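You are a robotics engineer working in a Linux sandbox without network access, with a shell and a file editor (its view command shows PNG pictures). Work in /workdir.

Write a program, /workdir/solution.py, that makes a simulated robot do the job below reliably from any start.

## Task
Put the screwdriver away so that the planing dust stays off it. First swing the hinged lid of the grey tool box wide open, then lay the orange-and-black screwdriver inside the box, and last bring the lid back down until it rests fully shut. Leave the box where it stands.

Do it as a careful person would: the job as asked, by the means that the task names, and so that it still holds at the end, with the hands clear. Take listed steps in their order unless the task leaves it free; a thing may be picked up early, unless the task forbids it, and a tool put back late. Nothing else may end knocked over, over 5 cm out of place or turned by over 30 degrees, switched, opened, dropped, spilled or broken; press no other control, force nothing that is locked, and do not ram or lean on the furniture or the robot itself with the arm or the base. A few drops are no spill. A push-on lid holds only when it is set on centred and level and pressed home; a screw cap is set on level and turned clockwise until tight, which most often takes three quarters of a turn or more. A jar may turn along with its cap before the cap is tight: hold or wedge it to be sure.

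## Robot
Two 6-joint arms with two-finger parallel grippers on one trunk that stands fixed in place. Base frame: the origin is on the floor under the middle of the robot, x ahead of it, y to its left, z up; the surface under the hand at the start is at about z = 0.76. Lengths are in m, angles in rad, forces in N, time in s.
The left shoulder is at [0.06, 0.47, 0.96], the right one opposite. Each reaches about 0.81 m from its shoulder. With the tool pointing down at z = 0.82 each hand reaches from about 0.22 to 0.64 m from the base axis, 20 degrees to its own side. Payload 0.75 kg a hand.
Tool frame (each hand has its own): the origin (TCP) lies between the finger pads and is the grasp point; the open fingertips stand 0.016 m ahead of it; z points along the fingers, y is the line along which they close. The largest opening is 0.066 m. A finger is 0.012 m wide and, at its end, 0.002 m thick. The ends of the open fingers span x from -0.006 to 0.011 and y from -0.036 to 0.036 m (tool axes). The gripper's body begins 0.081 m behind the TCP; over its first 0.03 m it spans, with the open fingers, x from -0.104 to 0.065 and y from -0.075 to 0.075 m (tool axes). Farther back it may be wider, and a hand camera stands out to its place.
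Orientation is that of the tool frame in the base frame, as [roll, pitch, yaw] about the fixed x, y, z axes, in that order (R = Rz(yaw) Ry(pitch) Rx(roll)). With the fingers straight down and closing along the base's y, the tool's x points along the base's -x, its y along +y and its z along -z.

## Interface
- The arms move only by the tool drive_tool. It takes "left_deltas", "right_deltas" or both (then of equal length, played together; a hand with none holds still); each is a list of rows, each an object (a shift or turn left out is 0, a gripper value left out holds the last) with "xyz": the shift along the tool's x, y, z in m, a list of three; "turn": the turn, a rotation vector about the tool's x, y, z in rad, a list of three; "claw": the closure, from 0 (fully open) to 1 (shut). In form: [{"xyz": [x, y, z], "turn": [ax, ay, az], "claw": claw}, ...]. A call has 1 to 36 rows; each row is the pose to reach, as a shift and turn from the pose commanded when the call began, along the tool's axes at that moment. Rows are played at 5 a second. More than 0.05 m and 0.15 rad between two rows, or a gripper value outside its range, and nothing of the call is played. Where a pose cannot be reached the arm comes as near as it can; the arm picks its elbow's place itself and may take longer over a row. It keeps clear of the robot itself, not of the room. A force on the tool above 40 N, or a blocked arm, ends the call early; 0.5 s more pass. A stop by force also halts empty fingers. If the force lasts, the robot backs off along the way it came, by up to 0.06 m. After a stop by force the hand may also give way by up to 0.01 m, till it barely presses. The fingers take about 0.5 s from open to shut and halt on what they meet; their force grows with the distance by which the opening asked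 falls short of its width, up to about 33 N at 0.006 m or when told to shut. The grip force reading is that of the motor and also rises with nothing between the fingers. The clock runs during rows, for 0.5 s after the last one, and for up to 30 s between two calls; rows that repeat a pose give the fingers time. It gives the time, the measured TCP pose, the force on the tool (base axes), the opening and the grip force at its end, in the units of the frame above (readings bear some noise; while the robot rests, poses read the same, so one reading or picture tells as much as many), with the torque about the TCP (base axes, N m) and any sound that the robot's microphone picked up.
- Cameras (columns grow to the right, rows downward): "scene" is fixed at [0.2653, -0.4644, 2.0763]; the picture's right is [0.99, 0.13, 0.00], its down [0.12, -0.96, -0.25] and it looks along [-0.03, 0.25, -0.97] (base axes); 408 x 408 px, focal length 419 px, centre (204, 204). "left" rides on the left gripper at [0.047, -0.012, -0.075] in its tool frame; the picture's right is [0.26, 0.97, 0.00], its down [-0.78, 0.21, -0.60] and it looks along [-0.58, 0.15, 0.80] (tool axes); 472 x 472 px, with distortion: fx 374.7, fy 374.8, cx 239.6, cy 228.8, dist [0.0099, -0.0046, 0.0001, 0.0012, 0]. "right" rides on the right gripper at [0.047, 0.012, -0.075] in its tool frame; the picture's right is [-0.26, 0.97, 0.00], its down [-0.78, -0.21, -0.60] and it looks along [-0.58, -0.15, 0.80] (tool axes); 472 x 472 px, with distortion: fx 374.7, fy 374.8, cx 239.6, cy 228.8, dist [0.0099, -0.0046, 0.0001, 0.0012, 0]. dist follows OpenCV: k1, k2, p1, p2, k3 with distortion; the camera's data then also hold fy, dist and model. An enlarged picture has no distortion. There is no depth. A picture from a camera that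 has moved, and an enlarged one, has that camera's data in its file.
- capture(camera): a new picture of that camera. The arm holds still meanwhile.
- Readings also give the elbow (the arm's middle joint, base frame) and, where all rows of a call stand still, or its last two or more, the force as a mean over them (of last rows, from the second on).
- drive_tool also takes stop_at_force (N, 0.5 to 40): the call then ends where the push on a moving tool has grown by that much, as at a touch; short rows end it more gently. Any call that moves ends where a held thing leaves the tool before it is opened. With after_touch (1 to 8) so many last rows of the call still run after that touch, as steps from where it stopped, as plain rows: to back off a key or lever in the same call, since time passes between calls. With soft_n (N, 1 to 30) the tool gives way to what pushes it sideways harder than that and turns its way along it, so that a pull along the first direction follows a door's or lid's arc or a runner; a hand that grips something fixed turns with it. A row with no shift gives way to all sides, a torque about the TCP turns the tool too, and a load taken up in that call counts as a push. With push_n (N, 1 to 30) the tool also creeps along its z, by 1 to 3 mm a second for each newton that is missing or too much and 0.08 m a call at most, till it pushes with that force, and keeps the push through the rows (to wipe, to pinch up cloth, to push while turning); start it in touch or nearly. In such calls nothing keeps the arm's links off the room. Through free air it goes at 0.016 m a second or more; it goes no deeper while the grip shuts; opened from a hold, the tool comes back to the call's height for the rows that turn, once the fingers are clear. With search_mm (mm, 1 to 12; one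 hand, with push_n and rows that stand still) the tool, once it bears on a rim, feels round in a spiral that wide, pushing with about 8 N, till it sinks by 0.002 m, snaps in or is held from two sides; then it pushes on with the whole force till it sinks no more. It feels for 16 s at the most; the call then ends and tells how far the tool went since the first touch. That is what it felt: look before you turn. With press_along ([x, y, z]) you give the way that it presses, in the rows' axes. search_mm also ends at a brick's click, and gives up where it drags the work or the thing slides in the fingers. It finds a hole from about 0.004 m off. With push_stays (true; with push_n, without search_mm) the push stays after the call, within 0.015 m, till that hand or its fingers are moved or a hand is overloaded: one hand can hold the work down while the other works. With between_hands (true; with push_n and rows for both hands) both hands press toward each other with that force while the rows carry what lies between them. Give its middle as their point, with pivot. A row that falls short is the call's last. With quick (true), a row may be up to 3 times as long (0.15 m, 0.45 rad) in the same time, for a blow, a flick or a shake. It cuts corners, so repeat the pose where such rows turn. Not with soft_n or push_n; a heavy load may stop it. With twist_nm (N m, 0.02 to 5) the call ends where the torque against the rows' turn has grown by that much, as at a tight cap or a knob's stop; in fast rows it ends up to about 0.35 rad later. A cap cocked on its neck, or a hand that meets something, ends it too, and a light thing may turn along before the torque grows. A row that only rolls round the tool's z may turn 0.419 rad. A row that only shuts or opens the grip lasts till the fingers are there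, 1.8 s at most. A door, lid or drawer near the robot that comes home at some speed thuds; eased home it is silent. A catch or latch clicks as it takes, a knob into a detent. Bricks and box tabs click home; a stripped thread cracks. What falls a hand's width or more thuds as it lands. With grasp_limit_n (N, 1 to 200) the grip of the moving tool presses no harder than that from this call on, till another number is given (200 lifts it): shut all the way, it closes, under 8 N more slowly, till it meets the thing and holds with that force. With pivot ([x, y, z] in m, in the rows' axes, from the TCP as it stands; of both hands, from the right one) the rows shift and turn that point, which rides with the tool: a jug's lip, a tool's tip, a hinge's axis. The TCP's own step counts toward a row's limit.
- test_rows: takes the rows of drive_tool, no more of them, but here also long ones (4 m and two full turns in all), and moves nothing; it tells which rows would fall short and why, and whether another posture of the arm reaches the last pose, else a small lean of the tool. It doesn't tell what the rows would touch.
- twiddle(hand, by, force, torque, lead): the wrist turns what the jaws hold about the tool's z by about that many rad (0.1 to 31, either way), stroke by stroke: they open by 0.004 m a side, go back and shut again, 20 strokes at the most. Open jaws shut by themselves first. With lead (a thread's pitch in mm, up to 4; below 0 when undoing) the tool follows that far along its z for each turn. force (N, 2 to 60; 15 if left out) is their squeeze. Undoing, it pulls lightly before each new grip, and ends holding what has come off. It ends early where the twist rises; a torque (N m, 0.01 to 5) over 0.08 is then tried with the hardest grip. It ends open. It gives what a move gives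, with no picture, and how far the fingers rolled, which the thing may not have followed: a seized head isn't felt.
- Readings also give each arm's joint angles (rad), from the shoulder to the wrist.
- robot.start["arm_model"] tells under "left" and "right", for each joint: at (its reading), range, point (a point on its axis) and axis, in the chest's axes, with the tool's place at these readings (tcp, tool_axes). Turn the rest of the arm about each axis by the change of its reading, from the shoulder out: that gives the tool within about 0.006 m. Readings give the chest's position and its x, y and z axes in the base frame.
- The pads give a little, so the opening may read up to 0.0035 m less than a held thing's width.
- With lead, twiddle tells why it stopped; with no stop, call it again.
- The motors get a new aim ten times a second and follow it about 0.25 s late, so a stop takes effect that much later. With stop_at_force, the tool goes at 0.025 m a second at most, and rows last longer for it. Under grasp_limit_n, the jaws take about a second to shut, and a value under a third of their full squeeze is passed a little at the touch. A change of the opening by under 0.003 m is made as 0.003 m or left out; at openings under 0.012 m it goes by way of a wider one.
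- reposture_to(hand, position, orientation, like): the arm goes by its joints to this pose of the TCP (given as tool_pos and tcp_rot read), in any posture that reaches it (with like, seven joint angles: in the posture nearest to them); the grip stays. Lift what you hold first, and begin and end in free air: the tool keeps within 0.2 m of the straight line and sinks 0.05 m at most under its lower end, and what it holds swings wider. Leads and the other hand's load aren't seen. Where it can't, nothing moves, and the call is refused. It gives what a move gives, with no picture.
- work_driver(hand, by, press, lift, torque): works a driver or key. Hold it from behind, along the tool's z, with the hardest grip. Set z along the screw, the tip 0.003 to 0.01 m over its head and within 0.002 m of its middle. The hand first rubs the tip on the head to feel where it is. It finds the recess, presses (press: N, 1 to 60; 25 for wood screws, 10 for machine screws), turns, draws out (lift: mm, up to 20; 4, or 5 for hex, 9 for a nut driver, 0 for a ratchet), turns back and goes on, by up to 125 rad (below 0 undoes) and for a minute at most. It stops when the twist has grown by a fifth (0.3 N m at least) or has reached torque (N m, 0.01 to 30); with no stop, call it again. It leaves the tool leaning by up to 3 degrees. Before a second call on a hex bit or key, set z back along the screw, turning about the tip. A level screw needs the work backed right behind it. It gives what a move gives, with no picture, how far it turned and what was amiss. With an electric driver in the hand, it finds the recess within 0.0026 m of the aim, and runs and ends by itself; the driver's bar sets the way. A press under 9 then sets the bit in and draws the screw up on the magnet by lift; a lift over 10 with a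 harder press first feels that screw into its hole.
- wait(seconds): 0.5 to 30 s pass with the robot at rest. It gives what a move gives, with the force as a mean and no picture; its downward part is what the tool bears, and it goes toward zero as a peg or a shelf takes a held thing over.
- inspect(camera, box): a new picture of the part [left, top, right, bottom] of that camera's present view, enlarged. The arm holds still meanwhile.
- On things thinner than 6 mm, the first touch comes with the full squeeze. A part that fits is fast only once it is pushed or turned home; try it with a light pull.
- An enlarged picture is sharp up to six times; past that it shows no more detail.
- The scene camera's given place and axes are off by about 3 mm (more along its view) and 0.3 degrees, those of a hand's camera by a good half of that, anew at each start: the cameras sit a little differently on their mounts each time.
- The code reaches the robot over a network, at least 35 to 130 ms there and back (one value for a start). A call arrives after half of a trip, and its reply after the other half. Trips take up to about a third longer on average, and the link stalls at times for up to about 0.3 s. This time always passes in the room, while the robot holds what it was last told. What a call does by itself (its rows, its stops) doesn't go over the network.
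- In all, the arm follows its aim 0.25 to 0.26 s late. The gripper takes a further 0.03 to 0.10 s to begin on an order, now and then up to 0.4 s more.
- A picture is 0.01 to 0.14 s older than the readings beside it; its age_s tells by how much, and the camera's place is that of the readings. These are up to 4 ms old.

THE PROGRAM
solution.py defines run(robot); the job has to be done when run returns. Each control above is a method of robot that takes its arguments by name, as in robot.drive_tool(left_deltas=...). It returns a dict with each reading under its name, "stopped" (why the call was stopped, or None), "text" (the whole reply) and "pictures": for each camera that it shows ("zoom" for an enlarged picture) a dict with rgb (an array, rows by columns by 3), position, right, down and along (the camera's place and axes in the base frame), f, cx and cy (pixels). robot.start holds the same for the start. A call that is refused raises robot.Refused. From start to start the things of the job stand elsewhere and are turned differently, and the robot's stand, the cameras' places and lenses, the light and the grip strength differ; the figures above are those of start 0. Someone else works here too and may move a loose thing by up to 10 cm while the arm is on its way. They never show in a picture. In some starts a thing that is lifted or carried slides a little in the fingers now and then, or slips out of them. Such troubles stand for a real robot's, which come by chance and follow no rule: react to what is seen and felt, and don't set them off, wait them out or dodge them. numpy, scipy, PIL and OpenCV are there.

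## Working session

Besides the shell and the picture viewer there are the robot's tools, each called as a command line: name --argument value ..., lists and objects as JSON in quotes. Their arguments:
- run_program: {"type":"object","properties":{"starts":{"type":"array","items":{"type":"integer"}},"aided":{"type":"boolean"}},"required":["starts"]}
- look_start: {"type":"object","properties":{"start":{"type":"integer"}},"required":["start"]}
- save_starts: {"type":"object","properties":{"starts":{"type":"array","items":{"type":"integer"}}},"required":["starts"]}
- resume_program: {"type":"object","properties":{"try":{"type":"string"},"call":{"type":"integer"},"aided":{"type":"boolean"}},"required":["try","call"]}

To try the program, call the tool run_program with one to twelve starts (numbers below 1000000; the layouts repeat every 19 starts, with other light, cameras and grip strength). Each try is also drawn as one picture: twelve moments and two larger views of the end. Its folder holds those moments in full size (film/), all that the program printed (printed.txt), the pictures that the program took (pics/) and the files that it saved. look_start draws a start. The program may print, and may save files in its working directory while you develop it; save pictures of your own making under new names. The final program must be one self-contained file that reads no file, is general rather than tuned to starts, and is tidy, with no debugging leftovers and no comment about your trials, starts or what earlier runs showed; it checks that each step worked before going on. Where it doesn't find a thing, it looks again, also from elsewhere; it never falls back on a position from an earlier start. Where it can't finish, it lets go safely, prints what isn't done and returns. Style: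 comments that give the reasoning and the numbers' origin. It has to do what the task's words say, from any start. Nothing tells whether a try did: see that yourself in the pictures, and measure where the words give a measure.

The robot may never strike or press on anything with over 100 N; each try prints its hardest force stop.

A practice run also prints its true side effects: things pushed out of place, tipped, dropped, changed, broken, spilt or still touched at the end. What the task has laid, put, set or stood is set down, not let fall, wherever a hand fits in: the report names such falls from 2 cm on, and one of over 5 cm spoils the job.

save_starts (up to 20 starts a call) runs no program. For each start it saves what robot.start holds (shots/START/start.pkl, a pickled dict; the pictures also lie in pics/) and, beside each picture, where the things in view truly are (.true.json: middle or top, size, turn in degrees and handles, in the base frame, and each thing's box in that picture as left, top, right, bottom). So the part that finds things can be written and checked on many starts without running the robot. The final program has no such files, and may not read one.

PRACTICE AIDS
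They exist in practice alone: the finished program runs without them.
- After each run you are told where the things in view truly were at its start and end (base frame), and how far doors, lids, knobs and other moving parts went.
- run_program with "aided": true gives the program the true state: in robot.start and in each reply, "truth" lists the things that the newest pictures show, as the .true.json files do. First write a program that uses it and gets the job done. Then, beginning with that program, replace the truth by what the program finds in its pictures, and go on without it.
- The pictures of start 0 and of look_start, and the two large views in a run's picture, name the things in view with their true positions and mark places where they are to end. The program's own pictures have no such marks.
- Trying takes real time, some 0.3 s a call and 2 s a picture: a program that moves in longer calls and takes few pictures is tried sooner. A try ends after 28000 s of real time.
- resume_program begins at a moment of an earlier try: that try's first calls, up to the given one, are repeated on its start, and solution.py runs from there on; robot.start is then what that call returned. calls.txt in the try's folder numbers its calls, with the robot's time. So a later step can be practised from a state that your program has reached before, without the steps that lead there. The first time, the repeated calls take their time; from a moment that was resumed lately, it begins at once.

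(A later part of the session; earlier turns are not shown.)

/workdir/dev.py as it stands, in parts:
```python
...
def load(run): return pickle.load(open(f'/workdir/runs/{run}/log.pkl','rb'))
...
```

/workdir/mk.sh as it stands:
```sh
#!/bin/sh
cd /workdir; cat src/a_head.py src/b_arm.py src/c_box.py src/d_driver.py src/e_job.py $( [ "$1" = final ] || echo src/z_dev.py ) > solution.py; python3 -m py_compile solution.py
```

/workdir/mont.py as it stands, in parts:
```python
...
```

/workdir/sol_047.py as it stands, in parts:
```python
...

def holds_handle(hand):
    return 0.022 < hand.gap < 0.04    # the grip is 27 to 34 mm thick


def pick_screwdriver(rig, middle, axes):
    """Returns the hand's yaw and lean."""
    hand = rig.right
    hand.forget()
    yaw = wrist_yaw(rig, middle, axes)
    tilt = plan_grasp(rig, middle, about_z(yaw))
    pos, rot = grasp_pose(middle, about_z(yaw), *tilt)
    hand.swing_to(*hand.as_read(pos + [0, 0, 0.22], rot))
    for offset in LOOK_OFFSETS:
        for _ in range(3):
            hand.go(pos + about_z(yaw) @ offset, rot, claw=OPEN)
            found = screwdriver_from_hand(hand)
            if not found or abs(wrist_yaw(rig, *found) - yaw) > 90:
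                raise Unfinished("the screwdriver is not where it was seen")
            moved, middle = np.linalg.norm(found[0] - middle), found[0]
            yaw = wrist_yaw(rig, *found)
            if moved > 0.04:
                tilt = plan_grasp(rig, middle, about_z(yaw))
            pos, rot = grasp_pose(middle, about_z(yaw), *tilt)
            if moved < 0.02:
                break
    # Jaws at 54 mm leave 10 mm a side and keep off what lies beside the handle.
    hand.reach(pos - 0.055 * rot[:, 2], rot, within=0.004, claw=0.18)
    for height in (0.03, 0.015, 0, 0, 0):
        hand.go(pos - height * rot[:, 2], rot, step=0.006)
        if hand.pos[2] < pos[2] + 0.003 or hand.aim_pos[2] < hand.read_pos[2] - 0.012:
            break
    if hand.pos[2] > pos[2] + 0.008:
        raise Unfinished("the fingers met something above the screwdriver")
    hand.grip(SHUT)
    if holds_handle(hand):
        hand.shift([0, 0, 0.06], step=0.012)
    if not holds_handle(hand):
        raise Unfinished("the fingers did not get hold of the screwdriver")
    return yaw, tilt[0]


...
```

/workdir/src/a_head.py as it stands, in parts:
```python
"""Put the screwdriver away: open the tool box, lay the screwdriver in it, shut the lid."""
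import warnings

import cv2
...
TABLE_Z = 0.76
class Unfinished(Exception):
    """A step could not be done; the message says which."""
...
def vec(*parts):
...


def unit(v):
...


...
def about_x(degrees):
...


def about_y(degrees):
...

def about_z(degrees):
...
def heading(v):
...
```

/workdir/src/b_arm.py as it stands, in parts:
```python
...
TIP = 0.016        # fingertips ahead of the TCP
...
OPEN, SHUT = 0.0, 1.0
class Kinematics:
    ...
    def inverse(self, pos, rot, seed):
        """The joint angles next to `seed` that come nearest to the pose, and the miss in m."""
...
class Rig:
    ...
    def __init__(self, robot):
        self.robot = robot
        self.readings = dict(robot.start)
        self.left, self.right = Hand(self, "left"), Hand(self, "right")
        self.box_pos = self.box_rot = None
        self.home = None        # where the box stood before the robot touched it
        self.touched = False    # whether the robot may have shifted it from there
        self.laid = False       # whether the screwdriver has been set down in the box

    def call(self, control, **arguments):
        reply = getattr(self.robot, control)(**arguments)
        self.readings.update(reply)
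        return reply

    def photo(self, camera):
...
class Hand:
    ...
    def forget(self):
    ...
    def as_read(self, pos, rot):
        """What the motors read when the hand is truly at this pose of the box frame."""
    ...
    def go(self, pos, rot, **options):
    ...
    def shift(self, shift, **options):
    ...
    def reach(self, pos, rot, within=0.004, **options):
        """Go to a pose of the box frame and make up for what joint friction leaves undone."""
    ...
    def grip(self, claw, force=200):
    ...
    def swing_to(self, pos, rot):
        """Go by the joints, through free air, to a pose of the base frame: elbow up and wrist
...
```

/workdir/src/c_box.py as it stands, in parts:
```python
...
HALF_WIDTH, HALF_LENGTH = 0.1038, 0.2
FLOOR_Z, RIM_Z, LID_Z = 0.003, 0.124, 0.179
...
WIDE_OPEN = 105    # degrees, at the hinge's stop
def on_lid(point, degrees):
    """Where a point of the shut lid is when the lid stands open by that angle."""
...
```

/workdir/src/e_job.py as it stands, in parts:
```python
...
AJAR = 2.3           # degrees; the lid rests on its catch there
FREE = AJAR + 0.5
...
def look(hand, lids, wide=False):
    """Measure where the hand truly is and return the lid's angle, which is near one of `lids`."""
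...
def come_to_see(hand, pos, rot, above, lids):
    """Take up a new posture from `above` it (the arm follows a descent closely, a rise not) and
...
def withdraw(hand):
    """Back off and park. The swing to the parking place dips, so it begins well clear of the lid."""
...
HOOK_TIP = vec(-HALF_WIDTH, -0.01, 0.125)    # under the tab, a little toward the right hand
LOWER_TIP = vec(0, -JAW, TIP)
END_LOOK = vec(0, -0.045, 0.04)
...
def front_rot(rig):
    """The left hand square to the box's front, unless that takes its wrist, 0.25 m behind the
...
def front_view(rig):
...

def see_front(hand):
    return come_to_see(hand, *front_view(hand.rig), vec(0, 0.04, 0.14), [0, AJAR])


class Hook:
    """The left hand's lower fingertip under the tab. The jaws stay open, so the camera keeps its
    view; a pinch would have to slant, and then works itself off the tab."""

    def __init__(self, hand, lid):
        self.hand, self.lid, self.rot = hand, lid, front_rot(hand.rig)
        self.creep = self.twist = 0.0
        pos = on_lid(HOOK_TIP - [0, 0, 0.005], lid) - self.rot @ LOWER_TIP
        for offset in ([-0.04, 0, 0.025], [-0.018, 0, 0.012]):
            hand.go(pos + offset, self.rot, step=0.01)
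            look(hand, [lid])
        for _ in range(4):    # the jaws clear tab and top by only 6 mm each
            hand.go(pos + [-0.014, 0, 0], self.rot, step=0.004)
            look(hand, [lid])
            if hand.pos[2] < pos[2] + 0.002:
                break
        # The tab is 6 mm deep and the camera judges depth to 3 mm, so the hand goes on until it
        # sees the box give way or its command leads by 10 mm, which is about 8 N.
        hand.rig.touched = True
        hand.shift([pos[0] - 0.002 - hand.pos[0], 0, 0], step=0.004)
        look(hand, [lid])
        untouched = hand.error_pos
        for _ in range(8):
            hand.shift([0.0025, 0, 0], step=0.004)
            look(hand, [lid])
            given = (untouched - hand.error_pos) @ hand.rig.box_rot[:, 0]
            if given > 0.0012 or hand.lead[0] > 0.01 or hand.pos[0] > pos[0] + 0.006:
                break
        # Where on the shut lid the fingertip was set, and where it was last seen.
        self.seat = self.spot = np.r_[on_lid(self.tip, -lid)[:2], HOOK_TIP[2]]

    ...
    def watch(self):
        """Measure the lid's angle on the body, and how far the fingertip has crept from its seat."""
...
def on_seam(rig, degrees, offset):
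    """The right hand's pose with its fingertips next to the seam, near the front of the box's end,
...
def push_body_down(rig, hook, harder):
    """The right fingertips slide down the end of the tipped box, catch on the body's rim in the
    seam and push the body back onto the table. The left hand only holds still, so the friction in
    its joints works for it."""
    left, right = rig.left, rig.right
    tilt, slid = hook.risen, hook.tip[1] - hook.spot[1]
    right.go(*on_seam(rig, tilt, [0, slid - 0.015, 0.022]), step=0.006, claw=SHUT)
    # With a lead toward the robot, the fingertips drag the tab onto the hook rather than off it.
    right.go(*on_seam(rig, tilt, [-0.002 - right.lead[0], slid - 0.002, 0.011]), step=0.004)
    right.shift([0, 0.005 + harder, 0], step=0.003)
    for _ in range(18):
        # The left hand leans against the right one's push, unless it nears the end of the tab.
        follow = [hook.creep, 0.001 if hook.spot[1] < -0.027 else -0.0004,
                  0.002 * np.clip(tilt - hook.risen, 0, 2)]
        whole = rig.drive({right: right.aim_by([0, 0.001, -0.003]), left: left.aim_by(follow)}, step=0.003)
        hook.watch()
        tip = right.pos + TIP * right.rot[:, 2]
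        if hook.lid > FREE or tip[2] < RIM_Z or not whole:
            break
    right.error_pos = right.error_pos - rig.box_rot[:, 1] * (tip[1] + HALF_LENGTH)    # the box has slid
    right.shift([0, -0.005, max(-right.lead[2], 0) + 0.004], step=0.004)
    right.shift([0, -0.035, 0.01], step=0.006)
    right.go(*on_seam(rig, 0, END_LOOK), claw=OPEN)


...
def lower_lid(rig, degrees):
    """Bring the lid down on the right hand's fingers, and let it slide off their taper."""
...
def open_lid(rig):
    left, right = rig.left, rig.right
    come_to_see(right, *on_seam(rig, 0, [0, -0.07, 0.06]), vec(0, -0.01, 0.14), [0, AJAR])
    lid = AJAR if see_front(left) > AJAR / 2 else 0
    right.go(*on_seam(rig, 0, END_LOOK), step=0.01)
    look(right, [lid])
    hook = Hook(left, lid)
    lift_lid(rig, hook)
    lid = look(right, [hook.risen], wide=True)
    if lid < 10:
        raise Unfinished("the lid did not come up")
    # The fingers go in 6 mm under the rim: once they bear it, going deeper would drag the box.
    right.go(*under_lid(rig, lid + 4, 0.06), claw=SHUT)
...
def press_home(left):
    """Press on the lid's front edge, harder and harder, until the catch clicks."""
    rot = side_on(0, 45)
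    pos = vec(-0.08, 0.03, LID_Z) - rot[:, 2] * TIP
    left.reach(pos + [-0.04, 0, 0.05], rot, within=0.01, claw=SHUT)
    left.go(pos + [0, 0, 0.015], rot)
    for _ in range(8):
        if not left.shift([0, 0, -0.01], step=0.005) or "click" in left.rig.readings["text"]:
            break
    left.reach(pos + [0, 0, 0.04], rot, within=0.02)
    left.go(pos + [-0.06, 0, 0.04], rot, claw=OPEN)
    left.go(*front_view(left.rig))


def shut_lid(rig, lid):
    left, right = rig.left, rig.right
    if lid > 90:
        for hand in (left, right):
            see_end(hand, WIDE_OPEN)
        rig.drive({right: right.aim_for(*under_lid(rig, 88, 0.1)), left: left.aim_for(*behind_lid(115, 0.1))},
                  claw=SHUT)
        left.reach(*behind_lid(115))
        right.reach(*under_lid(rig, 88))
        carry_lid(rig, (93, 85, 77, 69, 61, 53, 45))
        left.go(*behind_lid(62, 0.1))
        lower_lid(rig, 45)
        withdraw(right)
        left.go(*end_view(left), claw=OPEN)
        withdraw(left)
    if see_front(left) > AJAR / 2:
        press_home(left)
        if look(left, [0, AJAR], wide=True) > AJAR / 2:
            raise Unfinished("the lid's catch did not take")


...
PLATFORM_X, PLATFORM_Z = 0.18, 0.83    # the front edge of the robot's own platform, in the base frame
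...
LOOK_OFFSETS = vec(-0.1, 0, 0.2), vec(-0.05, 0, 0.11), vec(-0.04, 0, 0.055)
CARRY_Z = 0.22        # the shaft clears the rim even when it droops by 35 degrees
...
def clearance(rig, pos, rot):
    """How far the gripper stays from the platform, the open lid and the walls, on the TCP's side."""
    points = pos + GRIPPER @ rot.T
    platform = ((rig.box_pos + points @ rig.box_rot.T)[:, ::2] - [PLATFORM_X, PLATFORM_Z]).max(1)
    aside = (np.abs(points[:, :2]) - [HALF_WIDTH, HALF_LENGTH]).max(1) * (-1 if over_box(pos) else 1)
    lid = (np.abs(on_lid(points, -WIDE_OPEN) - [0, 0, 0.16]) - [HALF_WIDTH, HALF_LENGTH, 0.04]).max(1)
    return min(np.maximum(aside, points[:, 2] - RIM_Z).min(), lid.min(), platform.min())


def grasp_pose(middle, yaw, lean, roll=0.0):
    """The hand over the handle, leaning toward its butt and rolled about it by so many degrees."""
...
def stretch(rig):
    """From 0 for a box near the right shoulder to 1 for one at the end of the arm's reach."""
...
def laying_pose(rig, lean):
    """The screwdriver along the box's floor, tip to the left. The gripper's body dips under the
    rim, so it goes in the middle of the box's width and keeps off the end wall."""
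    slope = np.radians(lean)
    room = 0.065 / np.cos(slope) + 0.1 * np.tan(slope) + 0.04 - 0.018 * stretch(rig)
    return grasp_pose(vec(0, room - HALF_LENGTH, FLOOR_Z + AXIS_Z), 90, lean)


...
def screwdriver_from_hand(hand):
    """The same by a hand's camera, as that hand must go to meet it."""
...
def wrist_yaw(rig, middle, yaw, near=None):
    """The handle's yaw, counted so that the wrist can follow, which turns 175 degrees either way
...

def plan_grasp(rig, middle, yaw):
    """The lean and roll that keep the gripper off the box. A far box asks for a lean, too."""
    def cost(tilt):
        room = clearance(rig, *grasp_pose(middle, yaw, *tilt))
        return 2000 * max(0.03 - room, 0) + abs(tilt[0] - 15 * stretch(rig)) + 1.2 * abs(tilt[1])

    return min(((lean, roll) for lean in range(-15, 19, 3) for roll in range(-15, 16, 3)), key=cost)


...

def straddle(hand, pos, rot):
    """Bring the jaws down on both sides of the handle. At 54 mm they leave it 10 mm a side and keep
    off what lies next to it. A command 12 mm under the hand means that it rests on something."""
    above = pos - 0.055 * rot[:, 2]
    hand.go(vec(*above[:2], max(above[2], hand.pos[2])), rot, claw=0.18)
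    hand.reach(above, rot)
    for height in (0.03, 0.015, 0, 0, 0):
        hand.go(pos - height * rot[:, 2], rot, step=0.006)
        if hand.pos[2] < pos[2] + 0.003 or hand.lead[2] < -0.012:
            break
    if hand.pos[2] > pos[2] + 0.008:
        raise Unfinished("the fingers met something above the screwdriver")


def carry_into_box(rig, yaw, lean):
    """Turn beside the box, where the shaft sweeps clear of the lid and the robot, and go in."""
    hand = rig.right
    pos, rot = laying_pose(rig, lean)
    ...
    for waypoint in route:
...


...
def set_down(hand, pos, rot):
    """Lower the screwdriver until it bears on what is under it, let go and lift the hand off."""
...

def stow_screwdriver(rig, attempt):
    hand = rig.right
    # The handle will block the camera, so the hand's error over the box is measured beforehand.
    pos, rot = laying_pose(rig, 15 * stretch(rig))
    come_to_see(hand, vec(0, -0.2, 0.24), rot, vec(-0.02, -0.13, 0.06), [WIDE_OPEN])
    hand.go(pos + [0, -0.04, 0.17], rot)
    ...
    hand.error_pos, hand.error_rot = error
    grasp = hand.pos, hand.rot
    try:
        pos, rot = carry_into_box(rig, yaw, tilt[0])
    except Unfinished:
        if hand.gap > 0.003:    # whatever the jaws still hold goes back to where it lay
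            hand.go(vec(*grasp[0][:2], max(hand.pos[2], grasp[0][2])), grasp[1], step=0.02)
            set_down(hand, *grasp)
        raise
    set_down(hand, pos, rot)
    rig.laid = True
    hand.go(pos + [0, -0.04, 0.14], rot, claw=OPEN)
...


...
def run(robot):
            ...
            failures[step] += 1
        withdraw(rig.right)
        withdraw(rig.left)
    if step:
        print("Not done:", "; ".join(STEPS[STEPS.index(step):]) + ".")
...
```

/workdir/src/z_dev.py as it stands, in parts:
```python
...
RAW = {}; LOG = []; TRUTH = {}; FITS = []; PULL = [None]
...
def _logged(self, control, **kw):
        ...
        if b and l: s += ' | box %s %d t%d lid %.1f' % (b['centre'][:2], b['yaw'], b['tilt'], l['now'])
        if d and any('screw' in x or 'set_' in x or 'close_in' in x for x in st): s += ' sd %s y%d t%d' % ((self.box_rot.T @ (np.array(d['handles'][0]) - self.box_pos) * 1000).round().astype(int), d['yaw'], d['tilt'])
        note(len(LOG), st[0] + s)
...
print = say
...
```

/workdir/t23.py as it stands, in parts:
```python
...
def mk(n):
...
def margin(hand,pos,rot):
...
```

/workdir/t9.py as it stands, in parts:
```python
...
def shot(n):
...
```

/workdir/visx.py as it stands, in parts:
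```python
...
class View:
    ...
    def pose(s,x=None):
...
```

```bash
cd /workdir && cp src/e_job.py e_job_054.py && python3 - <<'E'
import re
p='src/e_job.py'; s=open(p).read()
def rep(a,b,cnt=1):
    global s
    assert s.count(a)==cnt,(a,s.count(a))
    s=s.replace(a,b)

# ---- verdict on the lid
rep('''def see_front(hand):
    return come_to_see(hand, *front_view(hand.rig), vec(0, 0.04, 0.14), [0, AJAR])

''','''def see_front(hand):
    come_to_see(hand, *front_view(hand.rig), vec(0, 0.04, 0.14), [0, AJAR])
    return see_seam(hand)


def see_seam(hand):
    """Whether the lid is shut or ajar, as its angle. The lid's rim hides the 8 mm between the two
    from any camera but one that is near and low, so the fingertips go to 14 mm before the tab."""
    rot = front_rot(hand.rig)
    for offset in ([-0.04, 0, 0.02], [-0.018, 0, 0.007]):
        hand.go(HOOK_TIP - rot @ LOWER_TIP + offset, rot, step=0.01)
        lid = look(hand, [0, AJAR], wide=True)
    return AJAR if lid > AJAR / 2 else 0

''')
rep('''        for offset in ([-0.04, 0, 0.025], [-0.018, 0, 0.012]):
            hand.go(pos + offset, self.rot, step=0.01)
            look(hand, [lid])
        for _ in range(4):    # the jaws''','''        for _ in range(4):    # the jaws''')
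rep('''    lid = AJAR if see_front(left) > AJAR / 2 else 0
''','''    lid = see_front(left)
''')
rep('''    for _ in range(8):
        if not left.shift([0, 0, -0.01], step=0.005) or "click" in left.rig.readings["text"]:
            break
''','''    left.rig.clicked = False
    for _ in range(10):
        if not left.shift([0, 0, -0.01], step=0.005) or left.rig.clicked:
            break
''')
rep('''    left.reach(pos + [-0.04, 0, 0.05], rot, within=0.01, claw=SHUT)
''','''    left.shift([-0.04, 0, 0], step=0.015)
    left.reach(pos + [-0.06, 0, 0.05], rot, within=0.01, claw=SHUT)
''')
rep('''    left.go(*front_view(left.rig))


def shut_lid''','''    left.go(*front_view(left.rig))
    look(left, [0, AJAR], wide=True)


def shut_lid''')
rep('''        lower_lid(rig, 45)
        withdraw(right)
''','''        rig.clicked = False
        lower_lid(rig, 45)
        withdraw(right)
''')
rep('''    if see_front(left) > AJAR / 2:
        press_home(left)
        if look(left, [0, AJAR], wide=True) > AJAR / 2:
            raise Unfinished("the lid's catch did not take")
''','''    if see_front(left) or not rig.clicked:
        press_home(left)
        if see_seam(left):
            raise Unfinished("the lid's catch did not take")
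''')

# ---- a catch that gives by itself while the right hand comes
rep('''    right.go(*on_seam(rig, tilt, [0, slid - 0.015, 0.022]), step=0.006, claw=SHUT)
    # With a lead''','''    right.go(*on_seam(rig, tilt, [0, slid - 0.015, 0.022]), step=0.006, claw=SHUT)
    hook.watch()
    if hook.lid > FREE:    # a catch near the limit gives with time
        right.go(*on_seam(rig, 0, END_LOOK), claw=OPEN)
        return
    # With a lead''')

# ---- screwdriver
rep('''    lid = (np.abs(on_lid(points, -WIDE_OPEN) - [0, 0, 0.16]) - [HALF_WIDTH, HALF_LENGTH, 0.04]).max(1)
    return min(np.maximum(aside, points[:, 2] - RIM_Z).min(), lid.min(), platform.min())
''','''    lid = (np.abs(on_lid(points, -WIDE_OPEN) - [0, 0, 0.16]) - [HALF_WIDTH, HALF_LENGTH, 0.04]).max(1)
    walls = np.maximum(aside, points[:, 2] - RIM_Z)
    return min(walls.min(), lid.min(), platform.min(), points[:, 2].min())
''')
rep('''"""How far the gripper stays from the platform, the open lid and the walls, on the TCP's side."""''',
    '''"""How far the gripper stays from table, platform, open lid and walls, on the TCP's side."""''')
rep('''    slope = np.radians(lean)
    room =''','''    lean = np.clip(lean, 15 * stretch(rig), 18)    # the handle pivots in the jaws to make up the rest
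    slope = np.radians(lean)
    room =''')
a=s.index('def plan_grasp'); b=s.index('def straddle')
s=s[:a]+'''def in_reach(hand, middle, yaw, tilt):
    """Whether the arm takes this grasp with 15 mm to spare and with its wrist off the stop."""
    arm = hand.kinematics
    pos, rot = hand.as_read(*grasp_pose(middle, yaw, *tilt))
    outward = unit(pos - 0.2 * rot[:, 2] - arm.points[1])
    spin = heading(hand.rig.box_rot.T @ outward) - yaw
    angles, miss = arm.inverse(pos + 0.015 * outward, rot, np.radians([heading(outward), 30, 85, 0, 65, spin]))
    return miss < 0.001 and abs(angles[5]) < arm.high[5] - 0.05


def plan_grasp(rig, middle, yaw):
    """The lean and roll that keep the gripper off the box. A far box asks for a lean, too."""
    def cost(tilt):
        room = clearance(rig, *grasp_pose(middle, yaw, *tilt))
        return 2000 * max(0.03 - room, 0) + abs(tilt[0] - 15 * stretch(rig)) + 1.2 * abs(tilt[1])

    tilts = sorted(((lean, roll) for lean in range(-27, 37, 3) for roll in range(-33, 34, 3)), key=cost)
    return next((tilt for tilt in tilts[:150] if in_reach(rig.right, middle, yaw, tilt)), tilts[0])


def close_in(rig, middle, yaw):
    """Come down over the handle, looking again at each height, as someone may have moved it.
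    Returns its middle and yaw and the hand's lean and roll."""
    hand = rig.right
    hand.forget()
    yaw = wrist_yaw(rig, middle, yaw)
    tilt = plan_grasp(rig, middle, yaw)
    pos, rot = grasp_pose(middle, yaw, *tilt)
    hand.swing_to(*hand.as_read(pos + [0, 0, 0.24], rot))
    for offset in LOOK_OFFSETS:
        last = offset is LOOK_OFFSETS[-1]
        for _ in range(3):
            view = pos + about_z(yaw) @ about_x(tilt[1]) @ about_y(-tilt[0] / 2) @ offset
            if (rig.box_pos + rig.box_rot @ view)[0] < PLATFORM_X + 0.065:
                view[2] = max(view[2], PLATFORM_Z - TABLE_Z + TIP + 0.025)
            if not last and clearance(rig, view, rot) < 0.02:
                view[:2] = pos[:2]
            hand.go(view, rot, claw=OPEN)
            found = screwdriver_from_hand(hand)
            if not found and not last:
                break
            if not found or abs(wrist_yaw(rig, *found, yaw) - yaw) > 100:
                raise Unfinished("the screwdriver is not where it was seen")
            moved, middle, yaw = np.linalg.norm(found[0] - middle), found[0], wrist_yaw(rig, *found, yaw)
            if moved > 0.035 or not in_reach(hand, middle, yaw, tilt):
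                tilt = plan_grasp(rig, middle, yaw)
            pos, rot = grasp_pose(middle, yaw, *tilt)
            if moved < 0.02 + 0.1 * offset[2]:
                break
    return middle, yaw, tilt


'''+s[b:]
rep('''    if hand.pos[2] > pos[2] + 0.008:
''','''    # A rolled hand stands on its lower finger until the jaws close.
    if hand.pos[2] > pos[2] + 0.008 + 0.012 * abs(rot[2, 1]):
''')
a=s.index('def carry_into_box'); b=s.index('def stow_screwdriver')
s=s[:a]+'''def holds_handle(hand):
    return 0.018 < hand.gap < 0.042    # it is 24 to 34 mm thick


def lower(hand, pos, rot):
    """Lower the screwdriver until it bears on what is under it. True if that is near the pose."""
    for height in (0.06, 0.03, 0.012):
        hand.go(pos + [0, 0, height], rot, step=0.012)
    for _ in range(8):
        height = hand.pos[2]
        if not hand.shift([0, 0, -0.005], step=0.003) or hand.pos[2] > height - 0.002:
            break
    return hand.pos[2] < pos[2] + 0.025


def let_go(hand, pos, rot):
    hand.grip(0.2)
    hand.go(pos + [0, 0, 0.11], rot, step=0.015)


def carry_into_box(rig, yaw, lean):
    """Turn beside the box, where the shaft sweeps clear of the lid and the robot, go in and set the
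    screwdriver down. A far box is in reach only low down, so the way in slopes."""
    hand = rig.right
    pos, rot = laying_pose(rig, lean)
    first = yaw + np.clip(90 - yaw, -40, 40)
    route = [(hand.pos + [0, 0, height], hand.rot) for height in (0, 0.06, CARRY_Z - hand.pos[2])]
    route += [(vec(-0.04, -0.33, CARRY_Z), about_z(angle - 90) @ rot)
              for angle in np.linspace(first, 90, int(abs(90 - first) / 120) + 2)]
    route += [(vec(0, pos[1] - 0.04, 0.175), rot), (vec(0, pos[1], 0.13), rot), (vec(0, pos[1], 0.11), rot)]
    passed = 1
    while passed < len(route) and holds_handle(hand):
        hand.go(*route[passed], step=0.02)
        passed += 1
    if holds_handle(hand) and np.linalg.norm((hand.pos - pos)[:2]) < 0.015 and lower(hand, pos, rot):
        let_go(hand, pos, rot)
        return pos, rot
    trouble = "the hand did not get down into the box" if holds_handle(hand) else "the handle slipped"
    if hand.gap > 0.003:    # whatever the jaws still hold goes back the way it came
        for waypoint in route[passed - 1:0:-1]:
            hand.go(*waypoint, step=0.02)
        lower(hand, *route[0])
        let_go(hand, *route[0])
    raise Unfinished(trouble)


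'''+s[b:]
rep('''    pos, rot = laying_pose(rig, 15 * stretch(rig))
''','''    pos, rot = laying_pose(rig, 0)
''')
rep('''    grasp = hand.pos, hand.rot
    try:
        pos, rot = carry_into_box(rig, yaw, tilt[0])
    except Unfinished:
        if hand.gap > 0.003:    # whatever the jaws still hold goes back to where it lay
            hand.go(vec(*grasp[0][:2], max(hand.pos[2], grasp[0][2])), grasp[1], step=0.02)
            set_down(hand, *grasp)
        raise
    set_down(hand, pos, rot)
''','''    pos, rot = carry_into_box(rig, yaw, tilt[0])
''')
rep('''        withdraw(rig.right)
        withdraw(rig.left)
    if step:''','''        for hand in (rig.right, rig.left):
            with contextlib.suppress(robot.Refused):    # the next look at the box tries again
                withdraw(hand)
    if step:''')
open(p,'w').write(s)
p='src/b_arm.py'; s=open(p).read()
rep('''        self.readings.update(reply)
''','''        self.readings.update(reply)
        self.clicked |= "click" in reply["text"]
''')
rep('''        self.laid = False ''','''        self.clicked = False    # whether the catch has been heard since this was last cleared
        self.laid = False ''')
open(p,'w').write(s)
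p='src/a_head.py'; s=open(p).read()
rep('import warnings\n','import contextlib\nimport warnings\n')
open(p,'w').write(s)
p='src/z_dev.py'; s=open(p).read()
rep("any('screw' in x or 'set_' in x or 'close_in' in x for x in st)","any('screw' in x or 'carry_into' in x or 'close_in' in x for x in st)")
open(p,'w').write(s)
E
./mk.sh; cat t9.py; grep -h "click" runs/054_start101/dev.txt; python3 - <<'E'
import pickle
L=pickle.load(open('/workdir/runs/054_start101/log.pkl','rb'))
print([i for i,(c,kw,r,m) in enumerate(L) if 'click' in r.get('text','')])
print(L[214][2]['text'][:900])
E
```

```text
from dev import *
import json
def shot(n):
    s=pickle.load(open(f'shots/{n}/start.pkl','rb')); t=json.load(open(f'shots/{n}/pics/000_scene.true.json'))
    return s,t
if __name__=='__main__':
    ims=[];labs=[];rows=[]
    for n in range(100,180):
        s,t=shot(n); p=s['pictures']['scene']; l=s['pictures']['left']
        rr=Rotation.from_euler('xyz',s['left_tcp_rot']).as_matrix()
        rows.append(np.r_[p['position'],p['along'],p['f'],p['rgb'].shape[:2],l['f'],l['cx'],l['cy'],l['rgb'].shape[:2],rr.T@(np.array(l['position'])-s['left_tool_pos']),rr.T@l['along'],s['chest position']])
        if n<140: ims.append(Image.fromarray(p['rgb']).resize((200,200))); labs.append(str(n))
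    rows=np.array(rows); print(rows.min(0)); print(rows.max(0)); print(t if isinstance(t,list) else t)
    mont(ims,'view/a.png',8,None,labs)
   )) 214 heard: click
[214]
time_s: 289.8
left_tool_pos: [0.3037, -0.0086, 0.9561]
left_tcp_rot: [2.285, 0.099, 1.501]
left_force: [-0.1, -7.4, 16.8]
left_wrist_torque: [0.37, -0.03, 0.36]
left_finger_gap: 0.0
left_gripper_force: 25.7
left_joint angles: [1.367, 0.464, 0.0, 1.501, -0.96, 1.051, 0.223]
left_elbow: [0.098, 0.2859, 1.201]
right_tool_pos: [0.1475, -0.697, 1.1538]
right_tcp_rot: [-3.141, -0.022, 1.941]
right_force: [1.4, -3.8, 1.3]
right_wrist_torque: [0.0, -0.02, 0.05]
right_finger_gap: 0.0
right_gripper_force: 25.9
right_joint angles: [-1.203, -0.321, 0.0, 1.587, 0.0, 1.901, -0.003]
right_elbow: [0.0459, -0.4339, 1.263]
left joints allow a turn about the tool's z of: [3.142, -2.793]
chest position: [-0.0001, -0.0001, 0.9599]
chest axes: [[1.0, 0.0, 0.0002], [0.0, 1.0, 0.0], [-0.0002, 0.0, 1.0]]
heard: click
```

```bash
cd /workdir && cat > t24.py <<'E'
from t23 import *
import time
for n in range(114,133):
    rig=mk(n); s,t=shot(n); d=[x for x in t['things'] if 'screw' in x['name']]
    if not d: print(n%19,'hidden'); continue
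    d=d[0]; mid=rig.box_rot.T@(np.array(d['handles'][0])-rig.box_pos); yaw=wrist_yaw(rig,mid,d['yaw']-heading(rig.box_rot[:,0]))
    t0=time.time(); tilt=RAW['plan_grasp'](rig,mid,yaw); pos,rot=grasp_pose(mid,yaw,*tilt)
    views=[pos + about_z(yaw) @ about_x(tilt[1]) @ about_y(-tilt[0] / 2) @ o for o in LOOK_OFFSETS]
    lp,lr=laying_pose(rig,tilt[0]); h=rig.right
    print(n%19,(mid*1000).round(),round(yaw),'st %.2f'%stretch(rig),tilt,in_reach(rig.right,mid,yaw,tilt),'%.2fs'%(time.time()-t0),'room %.0f'%(1000*clearance(rig,pos,rot)),[round(1000*clearance(rig,v,rot)) for v in views],
      [margin(h,vec(*p),lr) for p in ((0,lp[1]-.04,.175),(0,lp[1],.13),lp)])
rig=mk(118)
for y in (-0.23,-0.25,-0.27,-0.29):
    out=[]
    for yaw in (-141,-90,-45,0,45,90):
        mid=vec(0.016,y,0.015); yw=wrist_yaw(rig,mid,yaw); t0=time.time(); tilt=RAW['plan_grasp'](rig,mid,yw)
        out.append((yaw,tilt,round(1000*clearance(rig,*grasp_pose(mid,yw,*tilt))),int(in_reach(rig.right,mid,yw,tilt)),round(time.time()-t0,1)))
    print(y,out)
E
python3 t24.py
```

```text
Traceback (most recent call last):
  File "/workdir/t24.py", line 7, in <module>
    t0=time.time(); tilt=RAW['plan_grasp'](rig,mid,yaw); pos,rot=grasp_pose(mid,yaw,*tilt)
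                         ^^^
NameError: name 'RAW' is not defined. Did you mean: 'JAW'?
```

```bash
cd /workdir && cat dev.py | head -30; sed -i "s/RAW\['plan_grasp'\]/plan_grasp/g" t24.py && python3 t24.py
```

```text
import pickle, glob, sys, time, types
exec(''.join(open(f'/workdir/src/{n}.py').read() for n in ('a_head','b_arm','c_box')))
import os
for n in ('d_driver','e_job'):
    if os.path.exists(f'/workdir/src/{n}.py'): exec(open(f'/workdir/src/{n}.py').read())
from PIL import Image
from mont import mont
np.set_printoptions(precision=3, suppress=True, linewidth=220)
def load(run): return pickle.load(open(f'/workdir/runs/{run}/log.pkl','rb'))
def scene_runs(): return sorted([g[5:] for g in glob.glob('runs/008_*')+glob.glob('runs/009_*')],key=lambda s:int(s.split('start')[1]))
LAY=pickle.load(open('/workdir/layouts.pkl','rb'))
def tr(r,name):
    for t in r.get('truth') or []:
        if t['name']==name: return t
def draw(fit,state,k=1.0):
    im=cv2.resize((255*(fit.photo.rgb/255.)**.6).astype('uint8'),None,fx=k,fy=k)
    px=fit.edges(state)[0]; c,r=np.clip(px,0,np.subtract(fit.hidden.shape[::-1],1)).astype(int).T; px=px[~fit.hidden[r,c]]
    off,cl,w,_=fit.match(state,3,1.2)
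    for u,o in zip(px,cl*np.exp(-.5*(off/1.5)**2)): cv2.circle(im,tuple(int(round(a)) for a in (u+.5)*k-.5),1,(0,255,0) if o>.25 else (255,0,0),-1)
    return Image.fromarray(im)
def walk(run):
    """yields (i, control, kw, merged readings, state, next state)"""
    L=load(run); R={}; T={}
    for i,(c,kw,r,st) in enumerate(L):
        R.update(r)
        for t in r.get('truth') or []: T[t['name']]=t
        yield i,c,kw,dict(R,truth=list(T.values())),st,(L[i+1][3] if i+1<len(L) else st)
0 [ 187. -453.   15.] -113 st 0.00 (0, 0) True 0.04s room 62 [72, 118, 117] [100, 100, 100]
1 [ -24. -454.   15.] -107 st 0.03 (0, 0) True 0.04s room 62 [107, 122, 117] [80, 65, 75]
2 [  39. -389.   15.] -102 st 0.10 (3, 0) True 0.04s room 61 [30, 67, 63] [80, 60, 75]
3 [ -95. -317.   15.] -48 st 0.00 (-9, 0) True 0.04s room 29 [142, 53, 42] [85, 70, 80]
4 [  23. -328.   15.] -99 st 1.00 (9, 0) True 0.05s room 30 [17, 5, 10] [35, 15, 20]
5 [  37. -541.   15.] 118 st 0.00 (0, 0) True 0.04s room 62 [212, 143, 117] [100, 90, 100]
6 [ -93. -327.   15.] -61 st 0.00 (0, 0) True 0.04s room 33 [138, 48, 34] [100, 100, 100]
7 [ -23. -300.   15.] -134 st 0.00 (-24, 0) True 0.04s room 31 [95, 58, 48] [100, 100, 100]
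8 [-121. -278.   15.] -21 st 0.00 (-3, 9) True 0.04s room 20 [133, 54, 39] [100, 100, 100]
9 [  -7. -363.   15.] -89 st 0.00 (0, 0) True 0.04s room 52 [81, 58, 56] [100, 85, 95]
10 [  64. -281.   15.] 170 st 0.00 (12, -18) True 0.19s room 29 [107, 74, 57] [100, 85, 95]
11 [  -2. -370.   15.] 144 st 0.00 (0, 0) True 0.04s room 48 [107, 89, 71] [95, 85, 95]
12 [ -60. -322.   15.] -32 st 0.00 (-15, 0) True 0.04s room 30 [119, 60, 45] [100, 95, 100]
13 [ -91. -366.   15.] 64 st 0.00 (0, 0) True 0.04s room 33 [179, 89, 47] [95, 80, 90]
14 [ -33. -424.   15.] 72 st 0.00 (0, 0) True 0.04s room 62 [192, 143, 117] [100, 95, 100]
15 [ -80. -381.   15.] -5 st 1.00 (3, 0) True 0.04s room 29 [134, 96, 45] [40, 20, 25]
16 [   3. -325.   15.] 152 st 0.00 (3, -12) True 0.04s room 31 [129, 101, 60] [100, 85, 95]
17 [ 115. -325.   15.] -151 st 0.00 (-3, 0) True 0.04s room 30 [-3, 7, 11] [90, 75, 85]
18 [  -7. -316.   15.] -119 st 0.00 (-6, 0) True 0.04s room 31 [26, 52, 39] [95, 80, 90]
-0.23 [(-141, (-3, -3), -17, 1, 0.9), (-90, (-27, 0), 12, 1, 0.0), (-45, (-18, 33), 17, 1, 0.0), (0, (3, 33), 13, 1, 0.0), (45, (21, 27), 13, 1, 0.0), (90, (36, -3), 19, 1, 0.0)]
-0.25 [(-141, (-15, -6), -7, 1, 1.2), (-90, (-27, 0), 32, 1, 0.0), (-45, (-21, 21), 16, 1, 0.0), (0, (0, 30), 29, 1, 0.0), (45, (30, 18), 23, 1, 0.0), (90, (24, 0), 14, 1, 0.0)]
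-0.27 [(-141, (-21, -6), 4, 1, 1.1), (-90, (-15, 0), 30, 1, 0.0), (-45, (-18, 24), 27, 1, 0.0), (0, (15, 24), 29, 1, 0.0), (45, (27, 21), 30, 1, 0.0), (90, (33, 0), 31, 1, 0.0)]
-0.29 [(-141, (-27, 0), 29, 1, 0.0), (-90, (-3, 0), 30, 1, 0.0), (-45, (-27, 3), 28, 1, 0.0), (0, (15, 12), 31, 1, 0.0), (45, (30, 9), 29, 1, 0.0), (90, (24, 0), 31, 1, 0.0)]
```

```bash
cd /workdir && python3 - <<'E'
p='src/e_job.py'; s=open(p).read()
def rep(a,b,cnt=1):
    global s
    assert s.count(a)==cnt,(a,s.count(a))
    s=s.replace(a,b)
rep('''        room = clearance(rig, *grasp_pose(middle, yaw, *tilt))
        return 2000 * max(0.03 - room, 0) + abs(tilt[0] - 15 * stretch(rig)) + 1.2 * abs(tilt[1])
''','''        # 30 mm cover the hand's errors; a millimetre less is as bad as two degrees more.
        lack = max(0.03 - clearance(rig, *grasp_pose(middle, yaw, *tilt)), 0)
        return np.linalg.norm([2000 * lack, tilt[0] - 15 * stretch(rig), 1.2 * tilt[1]])
''')
rep('''def close_in(rig''','''def viewpoint(rig, middle, yaw, tilt, offset):
    """Where the TCP goes for a look at the handle: nearer to it if the lid is in the way."""
    pos, rot = grasp_pose(middle, yaw, *tilt)
    for share in (1, 0.75, 0.5):
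        view = pos + about_z(yaw) @ about_x(tilt[1]) @ about_y(-tilt[0] / 2) @ (offset * [share, 1, 1])
        if (rig.box_pos + rig.box_rot @ view)[0] < PLATFORM_X + 0.065:
            view[2] = max(view[2], PLATFORM_Z - TABLE_Z + TIP + 0.025)
        if clearance(rig, view, rot) > 0.02:
            break
    return view, rot


def close_in(rig''')
rep('''            view = pos + about_z(yaw) @ about_x(tilt[1]) @ about_y(-tilt[0] / 2) @ offset
            if (rig.box_pos + rig.box_rot @ view)[0] < PLATFORM_X + 0.065:
                view[2] = max(view[2], PLATFORM_Z - TABLE_Z + TIP + 0.025)
            if not last and clearance(rig, view, rot) < 0.02:
                view[:2] = pos[:2]
            hand.go(view, rot, claw=OPEN)
''','''            view = viewpoint(rig, middle, yaw, tilt, offset)
            if not last and clearance(rig, *view) < 0.005:
                break
            hand.go(*view, claw=OPEN)
''')
rep('''            pos, rot = grasp_pose(middle, yaw, *tilt)
            if moved < 0.02''','''            if moved < 0.02''')
open(p,'w').write(s)
s=open('t24.py').read()
s=s.replace("[pos + about_z(yaw) @ about_x(tilt[1]) @ about_y(-tilt[0] / 2) @ o for","[viewpoint(rig,mid,yaw,tilt,o)[0] for")
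open('t24.py','w').write(s)
E
./mk.sh; python3 t24.py
```

```text
0 [ 187. -453.   15.] -113 st 0.00 (0, 0) True 0.04s room 62 [72, 118, 117] [100, 100, 100]
1 [ -24. -454.   15.] -107 st 0.03 (0, 0) True 0.04s room 62 [107, 122, 117] [80, 65, 75]
2 [  39. -389.   15.] -102 st 0.10 (3, 0) True 0.04s room 61 [30, 67, 63] [80, 60, 75]
3 [ -95. -317.   15.] -48 st 0.00 (-6, 3) True 0.04s room 29 [138, 54, 43] [85, 70, 80]
4 [  23. -328.   15.] -99 st 1.00 (9, 0) True 0.04s room 30 [21, 21, 21] [35, 15, 20]
5 [  37. -541.   15.] 118 st 0.00 (0, 0) True 0.04s room 62 [212, 143, 117] [100, 90, 100]
6 [ -93. -327.   15.] -61 st 0.00 (0, 0) True 0.04s room 33 [138, 48, 34] [100, 100, 100]
7 [ -23. -300.   15.] -134 st 0.00 (-12, -9) True 0.04s room 27 [54, 61, 48] [100, 100, 100]
8 [-121. -278.   15.] -21 st 0.00 (-6, 9) True 0.04s room 21 [136, 55, 41] [100, 100, 100]
9 [  -7. -363.   15.] -89 st 0.00 (0, 0) True 0.04s room 52 [81, 58, 56] [100, 85, 95]
10 [  64. -281.   15.] 170 st 0.00 (9, -18) True 0.04s room 26 [105, 72, 57] [95, 85, 95]
11 [  -2. -370.   15.] 144 st 0.00 (0, 0) True 0.04s room 48 [107, 89, 71] [95, 85, 95]
12 [ -60. -322.   15.] -32 st 0.00 (-9, -3) True 0.04s room 27 [127, 51, 52] [100, 95, 100]
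13 [ -91. -366.   15.] 64 st 0.00 (0, 0) True 0.04s room 33 [179, 89, 47] [95, 80, 90]
14 [ -33. -424.   15.] 72 st 0.00 (0, 0) True 0.04s room 62 [192, 143, 117] [100, 95, 100]
15 [ -80. -381.   15.] -5 st 1.00 (3, 0) True 0.04s room 29 [134, 96, 80] [40, 20, 25]
16 [   3. -325.   15.] 152 st 0.00 (6, -9) True 0.04s room 29 [119, 95, 56] [100, 90, 100]
17 [ 115. -325.   15.] -151 st 0.00 (-3, 0) True 0.04s room 30 [8, 19, 21] [90, 75, 85]
18 [  -7. -316.   15.] -119 st 0.00 (-3, -3) True 0.04s room 29 [24, 45, 38] [95, 80, 90]
-0.23 [(-141, (-27, -6), -9, 1, 1.3), (-90, (-27, 0), 12, 1, 0.0), (-45, (-18, 33), 17, 1, 0.0), (0, (3, 33), 13, 1, 0.0), (45, (33, 24), 16, 1, 0.0), (90, (36, -3), 19, 1, 0.0)]
-0.25 [(-141, (-27, -6), -2, 1, 1.5), (-90, (-24, 0), 26, 1, 0.1), (-45, (-18, 21), 15, 1, 0.1), (0, (6, 30), 25, 1, 0.1), (45, (30, 18), 23, 1, 0.1), (90, (36, -3), 19, 1, 0.1)]
-0.27 [(-141, (-24, -6), 5, 1, 1.2), (-90, (-12, 0), 25, 1, 0.0), (-45, (-15, 24), 23, 1, 0.0), (0, (9, 21), 27, 1, 0.0), (45, (33, 15), 29, 1, 0.0), (90, (33, 0), 31, 1, 0.0)]
-0.29 [(-141, (-12, -15), 25, 1, 0.0), (-90, (-3, 0), 30, 1, 0.0), (-45, (-9, 18), 25, 1, 0.0), (0, (12, 9), 27, 1, 0.0), (45, (27, 9), 27, 1, 0.0), (90, (24, 0), 31, 1, 0.0)]
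```

run_program --starts '[116,118,129,112,109,121,124,122,126,117,130,132]' --aided true

```text
start 116: the program ran to its end; ended at 343 s after 234 calls; force stops 0; side effects: none; picture: runs/055_start116/film.png
truly, at the start (base frame, m): tool box lid middle [0.363, 0.057, 0.927], turned to -0.0 degrees (shut 0.0, open 105.0); cross screwdriver middle [0.422, -0.384, 0.775], turned -98.0 degrees; tool box middle [0.364, 0.057, 0.821], turned -86.0 degrees
truly, at the end (base frame, m): tool box lid middle [0.358, 0.058, 0.927], turned to -0.0 degrees (shut 0.0, open 105.0); cross screwdriver middle [0.347, 0.025, 0.779], turned 99.0 degrees; tool box middle [0.359, 0.058, 0.822], turned -87.0 degrees
truly, parts that move: tool box lid turns from 0 (shut) to 105 (open) degrees: -0 at the start, -0 to 105 on the way, -0 at the end
The screwdriver lies in the tool box and the lid is shut.

start 118: the program ran to its end; ended at 389 s after 272 calls; force stops 0; side effects: none; picture: runs/055_start118/film.png
truly, at the start (base frame, m): tool box lid middle [0.354, 0.154, 0.927], turned to -0.0 degrees (shut 0.0, open 105.0); cross screwdriver middle [0.409, -0.226, 0.775], turned -93.0 degrees; tool box middle [0.355, 0.154, 0.821], turned -84.0 degrees
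truly, at the end (base frame, m): tool box lid middle [0.524, 0.173, 0.977], turned to 105.0 degrees (shut 0.0, open 105.0); cross screwdriver middle [0.356, 0.13, 0.779], turned 97.0 degrees; tool box middle [0.351, 0.154, 0.822], turned -84.0 degrees
truly, parts that move: tool box lid turns from 0 (shut) to 105 (open) degrees: -0 at the start, -0 to 105 on the way, 105 at the end
Trying to lay the screwdriver in the box: the handle slipped.
Trying to lay the screwdriver in the box: the screwdriver was not seen to lie in the box.
Trying to lay the screwdriver in the box: it found no way there; nothing moved.
Trying to lay the screwdriver in the box: it found no way there; nothing moved.
Trying to lay the screwdriver in the box: it found no way there; nothing moved.
Not done: lay the screwdriver in the box; shut the lid.

start 129: the program ran to its end; ended at 336 s after 231 calls; force stops 0; side effects: none; picture: runs/055_start129/film.png
truly, at the start (base frame, m): tool box lid middle [0.322, 0.171, 0.927], turned to -0.0 degrees (shut 0.0, open 105.0); cross screwdriver middle [0.326, -0.216, 0.775], turned -1.0 degrees; tool box middle [0.323, 0.171, 0.821], turned -86.0 degrees
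truly, at the end (base frame, m): tool box lid middle [0.324, 0.173, 0.927], turned to -0.0 degrees (shut 0.0, open 105.0); cross screwdriver middle [0.328, 0.152, 0.779], turned 93.0 degrees; tool box middle [0.325, 0.173, 0.822], turned -85.0 degrees
truly, parts that move: tool box lid turns from 0 (shut) to 105 (open) degrees: -0 at the start, -0 to 105 on the way, -0 at the end
The screwdriver lies in the tool box and the lid is shut.

start 112: the program ran to its end; ended at 415 s after 290 calls; force stops 0; side effects: none; picture: runs/055_start112/film.png
truly, at the start (base frame, m): tool box lid middle [0.424, -0.012, 0.927], turned to -0.0 degrees (shut 0.0, open 105.0); cross screwdriver middle [0.477, -0.363, 0.768], turned -157.0 degrees; tool box middle [0.425, -0.012, 0.821], turned -92.0 degrees
truly, at the end (base frame, m): tool box lid middle [0.422, -0.008, 0.927], turned to -0.0 degrees (shut 0.0, open 105.0); cross screwdriver middle [0.421, -0.047, 0.772], turned 91.0 degrees; tool box middle [0.423, -0.008, 0.822], turned -92.0 degrees
truly, parts that move: tool box lid turns from 0 (shut) to 105 (open) degrees: -0 at the start, -0 to 105 on the way, -0 at the end
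Trying to lay the screwdriver in the box: the handle slipped.
Trying to lay the screwdriver in the box: the handle slipped.
The screwdriver lies in the tool box and the lid is shut.

start 109: the program ran to its end; ended at 319 s after 209 calls; force stops 0; side effects: none; picture: runs/055_start109/film.png
truly, at the start (base frame, m): tool box lid middle [0.365, 0.0, 0.927], turned to -0.0 degrees (shut 0.0, open 105.0); cross screwdriver middle [0.409, -0.368, 0.775], turned 81.0 degrees; tool box middle [0.366, 0.0, 0.821], turned -81.0 degrees
truly, at the end (base frame, m): tool box lid middle [0.361, 0.004, 0.927], turned to -0.0 degrees (shut 0.0, open 105.0); cross screwdriver middle [0.371, -0.027, 0.779], turned 100.0 degrees; tool box middle [0.362, 0.005, 0.822], turned -80.0 degrees
truly, parts that move: tool box lid turns from 0 (shut) to 105 (open) degrees: -0 at the start, -0 to 105 on the way, -0 at the end
The screwdriver lies in the tool box and the lid is shut.

start 121: the program ran to its end; ended at 344 s after 233 calls; force stops 0; side effects: none; picture: runs/055_start121/film.png
truly, at the start (base frame, m): tool box lid middle [0.364, -0.048, 0.927], turned to -0.0 degrees (shut 0.0, open 105.0); cross screwdriver middle [0.369, -0.394, 0.775], turned -123.0 degrees; tool box middle [0.365, -0.048, 0.821], turned -79.0 degrees
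truly, at the end (base frame, m): tool box lid middle [0.364, -0.047, 0.927], turned to -0.0 degrees (shut 0.0, open 105.0); cross screwdriver middle [0.375, -0.074, 0.779], turned 102.0 degrees; tool box middle [0.365, -0.047, 0.822], turned -77.0 degrees
truly, parts that move: tool box lid turns from 0 (shut) to 105 (open) degrees: -0 at the start, -0 to 105 on the way, -0 at the end
The screwdriver lies in the tool box and the lid is shut.

start 124: the program ran to its end; ended at 322 s after 202 calls; force stops 0; side effects: none; picture: runs/055_start124/film.png
truly, at the start (base frame, m): tool box lid middle [0.393, 0.015, 0.927], turned to -0.0 degrees (shut 0.0, open 105.0); cross screwdriver middle [0.417, -0.255, 0.775], turned 173.0 degrees; tool box middle [0.394, 0.015, 0.821], turned -87.0 degrees
truly, at the end (base frame, m): tool box lid middle [0.394, 0.024, 0.927], turned to -0.0 degrees (shut 0.0, open 105.0); cross screwdriver middle [0.402, -0.018, 0.779], turned 84.0 degrees; tool box middle [0.395, 0.024, 0.822], turned -87.0 degrees
truly, parts that move: tool box lid turns from 0 (shut) to 105 (open) degrees: -0 at the start, -0 to 105 on the way, -0 at the end; planer depth knob turns from 0 (shut) to 300 (open) degrees: 75 at the start, 75 to 75 on the way, 75 at the end; planer front shoe slides from 0 (shut) to 2 (open) mm: 0.5 at the start, 0.5 to 0.5 on the way, 0.5 at the end
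The screwdriver lies in the tool box and the lid is shut.

start 122: the program ran to its end; ended at 373 s after 263 calls; force stops 0; side effects: none; picture: runs/055_start122/film.png
truly, at the start (base frame, m): tool box lid middle [0.364, -0.022, 0.927], turned to -0.0 degrees (shut 0.0, open 105.0); cross screwdriver middle [0.313, -0.323, 0.775], turned -18.0 degrees; tool box middle [0.365, -0.022, 0.821], turned -87.0 degrees
truly, at the end (base frame, m): tool box lid middle [0.365, -0.021, 0.927], turned to -0.0 degrees (shut 0.0, open 105.0); cross screwdriver middle [0.365, -0.05, 0.779], turned 92.0 degrees; tool box middle [0.366, -0.021, 0.822], turned -86.0 degrees
truly, parts that move: tool box lid turns from 0 (shut) to 105 (open) degrees: -0 at the start, -0 to 105 on the way, -0 at the end
Trying to lay the screwdriver in the box: the handle slipped.
The screwdriver lies in the tool box and the lid is shut.

start 126: the program ran to its end; ended at 335 s after 232 calls; force stops 0; side effects: none; picture: runs/055_start126/film.png
truly, at the start (base frame, m): tool box lid middle [0.304, 0.051, 0.927], turned to -0.0 degrees (shut 0.0, open 105.0); cross screwdriver middle [0.287, -0.301, 0.775], turned -33.0 degrees; tool box middle [0.305, 0.051, 0.821], turned -91.0 degrees
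truly, at the end (base frame, m): tool box lid middle [0.302, 0.055, 0.927], turned to -0.0 degrees (shut 0.0, open 105.0); cross screwdriver middle [0.313, 0.028, 0.779], turned 90.0 degrees; tool box middle [0.303, 0.055, 0.822], turned -90.0 degrees
truly, parts that move: tool box lid turns from 0 (shut) to 105 (open) degrees: -0 at the start, -0 to 105 on the way, -0 at the end
The screwdriver lies in the tool box and the lid is shut.

start 117: the program ran to its end; ended at 336 s after 222 calls; force stops 0; side effects: none; picture: runs/055_start117/film.png
truly, at the start (base frame, m): tool box lid middle [0.378, 0.034, 0.927], turned to -0.0 degrees (shut 0.0, open 105.0); cross screwdriver middle [0.335, -0.326, 0.775], turned -46.0 degrees; tool box middle [0.379, 0.034, 0.821], turned -88.0 degrees
truly, at the end (base frame, m): tool box lid middle [0.375, 0.034, 0.927], turned to -0.0 degrees (shut 0.0, open 105.0); cross screwdriver middle [0.372, 0.003, 0.779], turned 95.0 degrees; tool box middle [0.376, 0.034, 0.822], turned -88.0 degrees
truly, parts that move: tool box lid turns from 0 (shut) to 105 (open) degrees: -0 at the start, -0 to 105 on the way, -0 at the end
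The screwdriver lies in the tool box and the lid is shut.

start 130: the program ran to its end; ended at 372 s after 266 calls; force stops 0; side effects: none; picture: runs/055_start130/film.png
truly, at the start (base frame, m): tool box lid middle [0.372, 0.025, 0.927], turned to -0.0 degrees (shut 0.0, open 105.0); cross screwdriver middle [0.326, -0.273, 0.775], turned 152.0 degrees; tool box middle [0.373, 0.025, 0.821], turned -90.0 degrees
truly, at the end (base frame, m): tool box lid middle [0.375, 0.03, 0.927], turned to -0.0 degrees (shut 0.0, open 105.0); cross screwdriver middle [0.38, -0.008, 0.779], turned 88.0 degrees; tool box middle [0.376, 0.03, 0.822], turned -89.0 degrees
truly, parts that move: tool box lid turns from 0 (shut) to 105 (open) degrees: -0 at the start, -0 to 105 on the way, -0 at the end
Trying to lay the screwdriver in the box: the handle slipped.
The screwdriver lies in the tool box and the lid is shut.

start 132: the program ran to its end; ended at 348 s after 233 calls; force stops 0; side effects: none; picture: runs/055_start132/film.png
truly, at the start (base frame, m): tool box lid middle [0.372, 0.025, 0.927], turned to -0.0 degrees (shut 0.0, open 105.0); cross screwdriver middle [0.339, -0.34, 0.775], turned -119.0 degrees; tool box middle [0.373, 0.025, 0.821], turned -90.0 degrees
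truly, at the end (base frame, m): tool box lid middle [0.372, 0.027, 0.927], turned to -0.0 degrees (shut 0.0, open 105.0); cross screwdriver middle [0.366, -0.009, 0.779], turned 94.0 degrees; tool box middle [0.373, 0.027, 0.822], turned -90.0 degrees
truly, parts that move: tool box lid turns from 0 (shut) to 105 (open) degrees: -0 at the start, -0 to 105 on the way, -0 at the end
The screwdriver lies in the tool box and the lid is shut.
```

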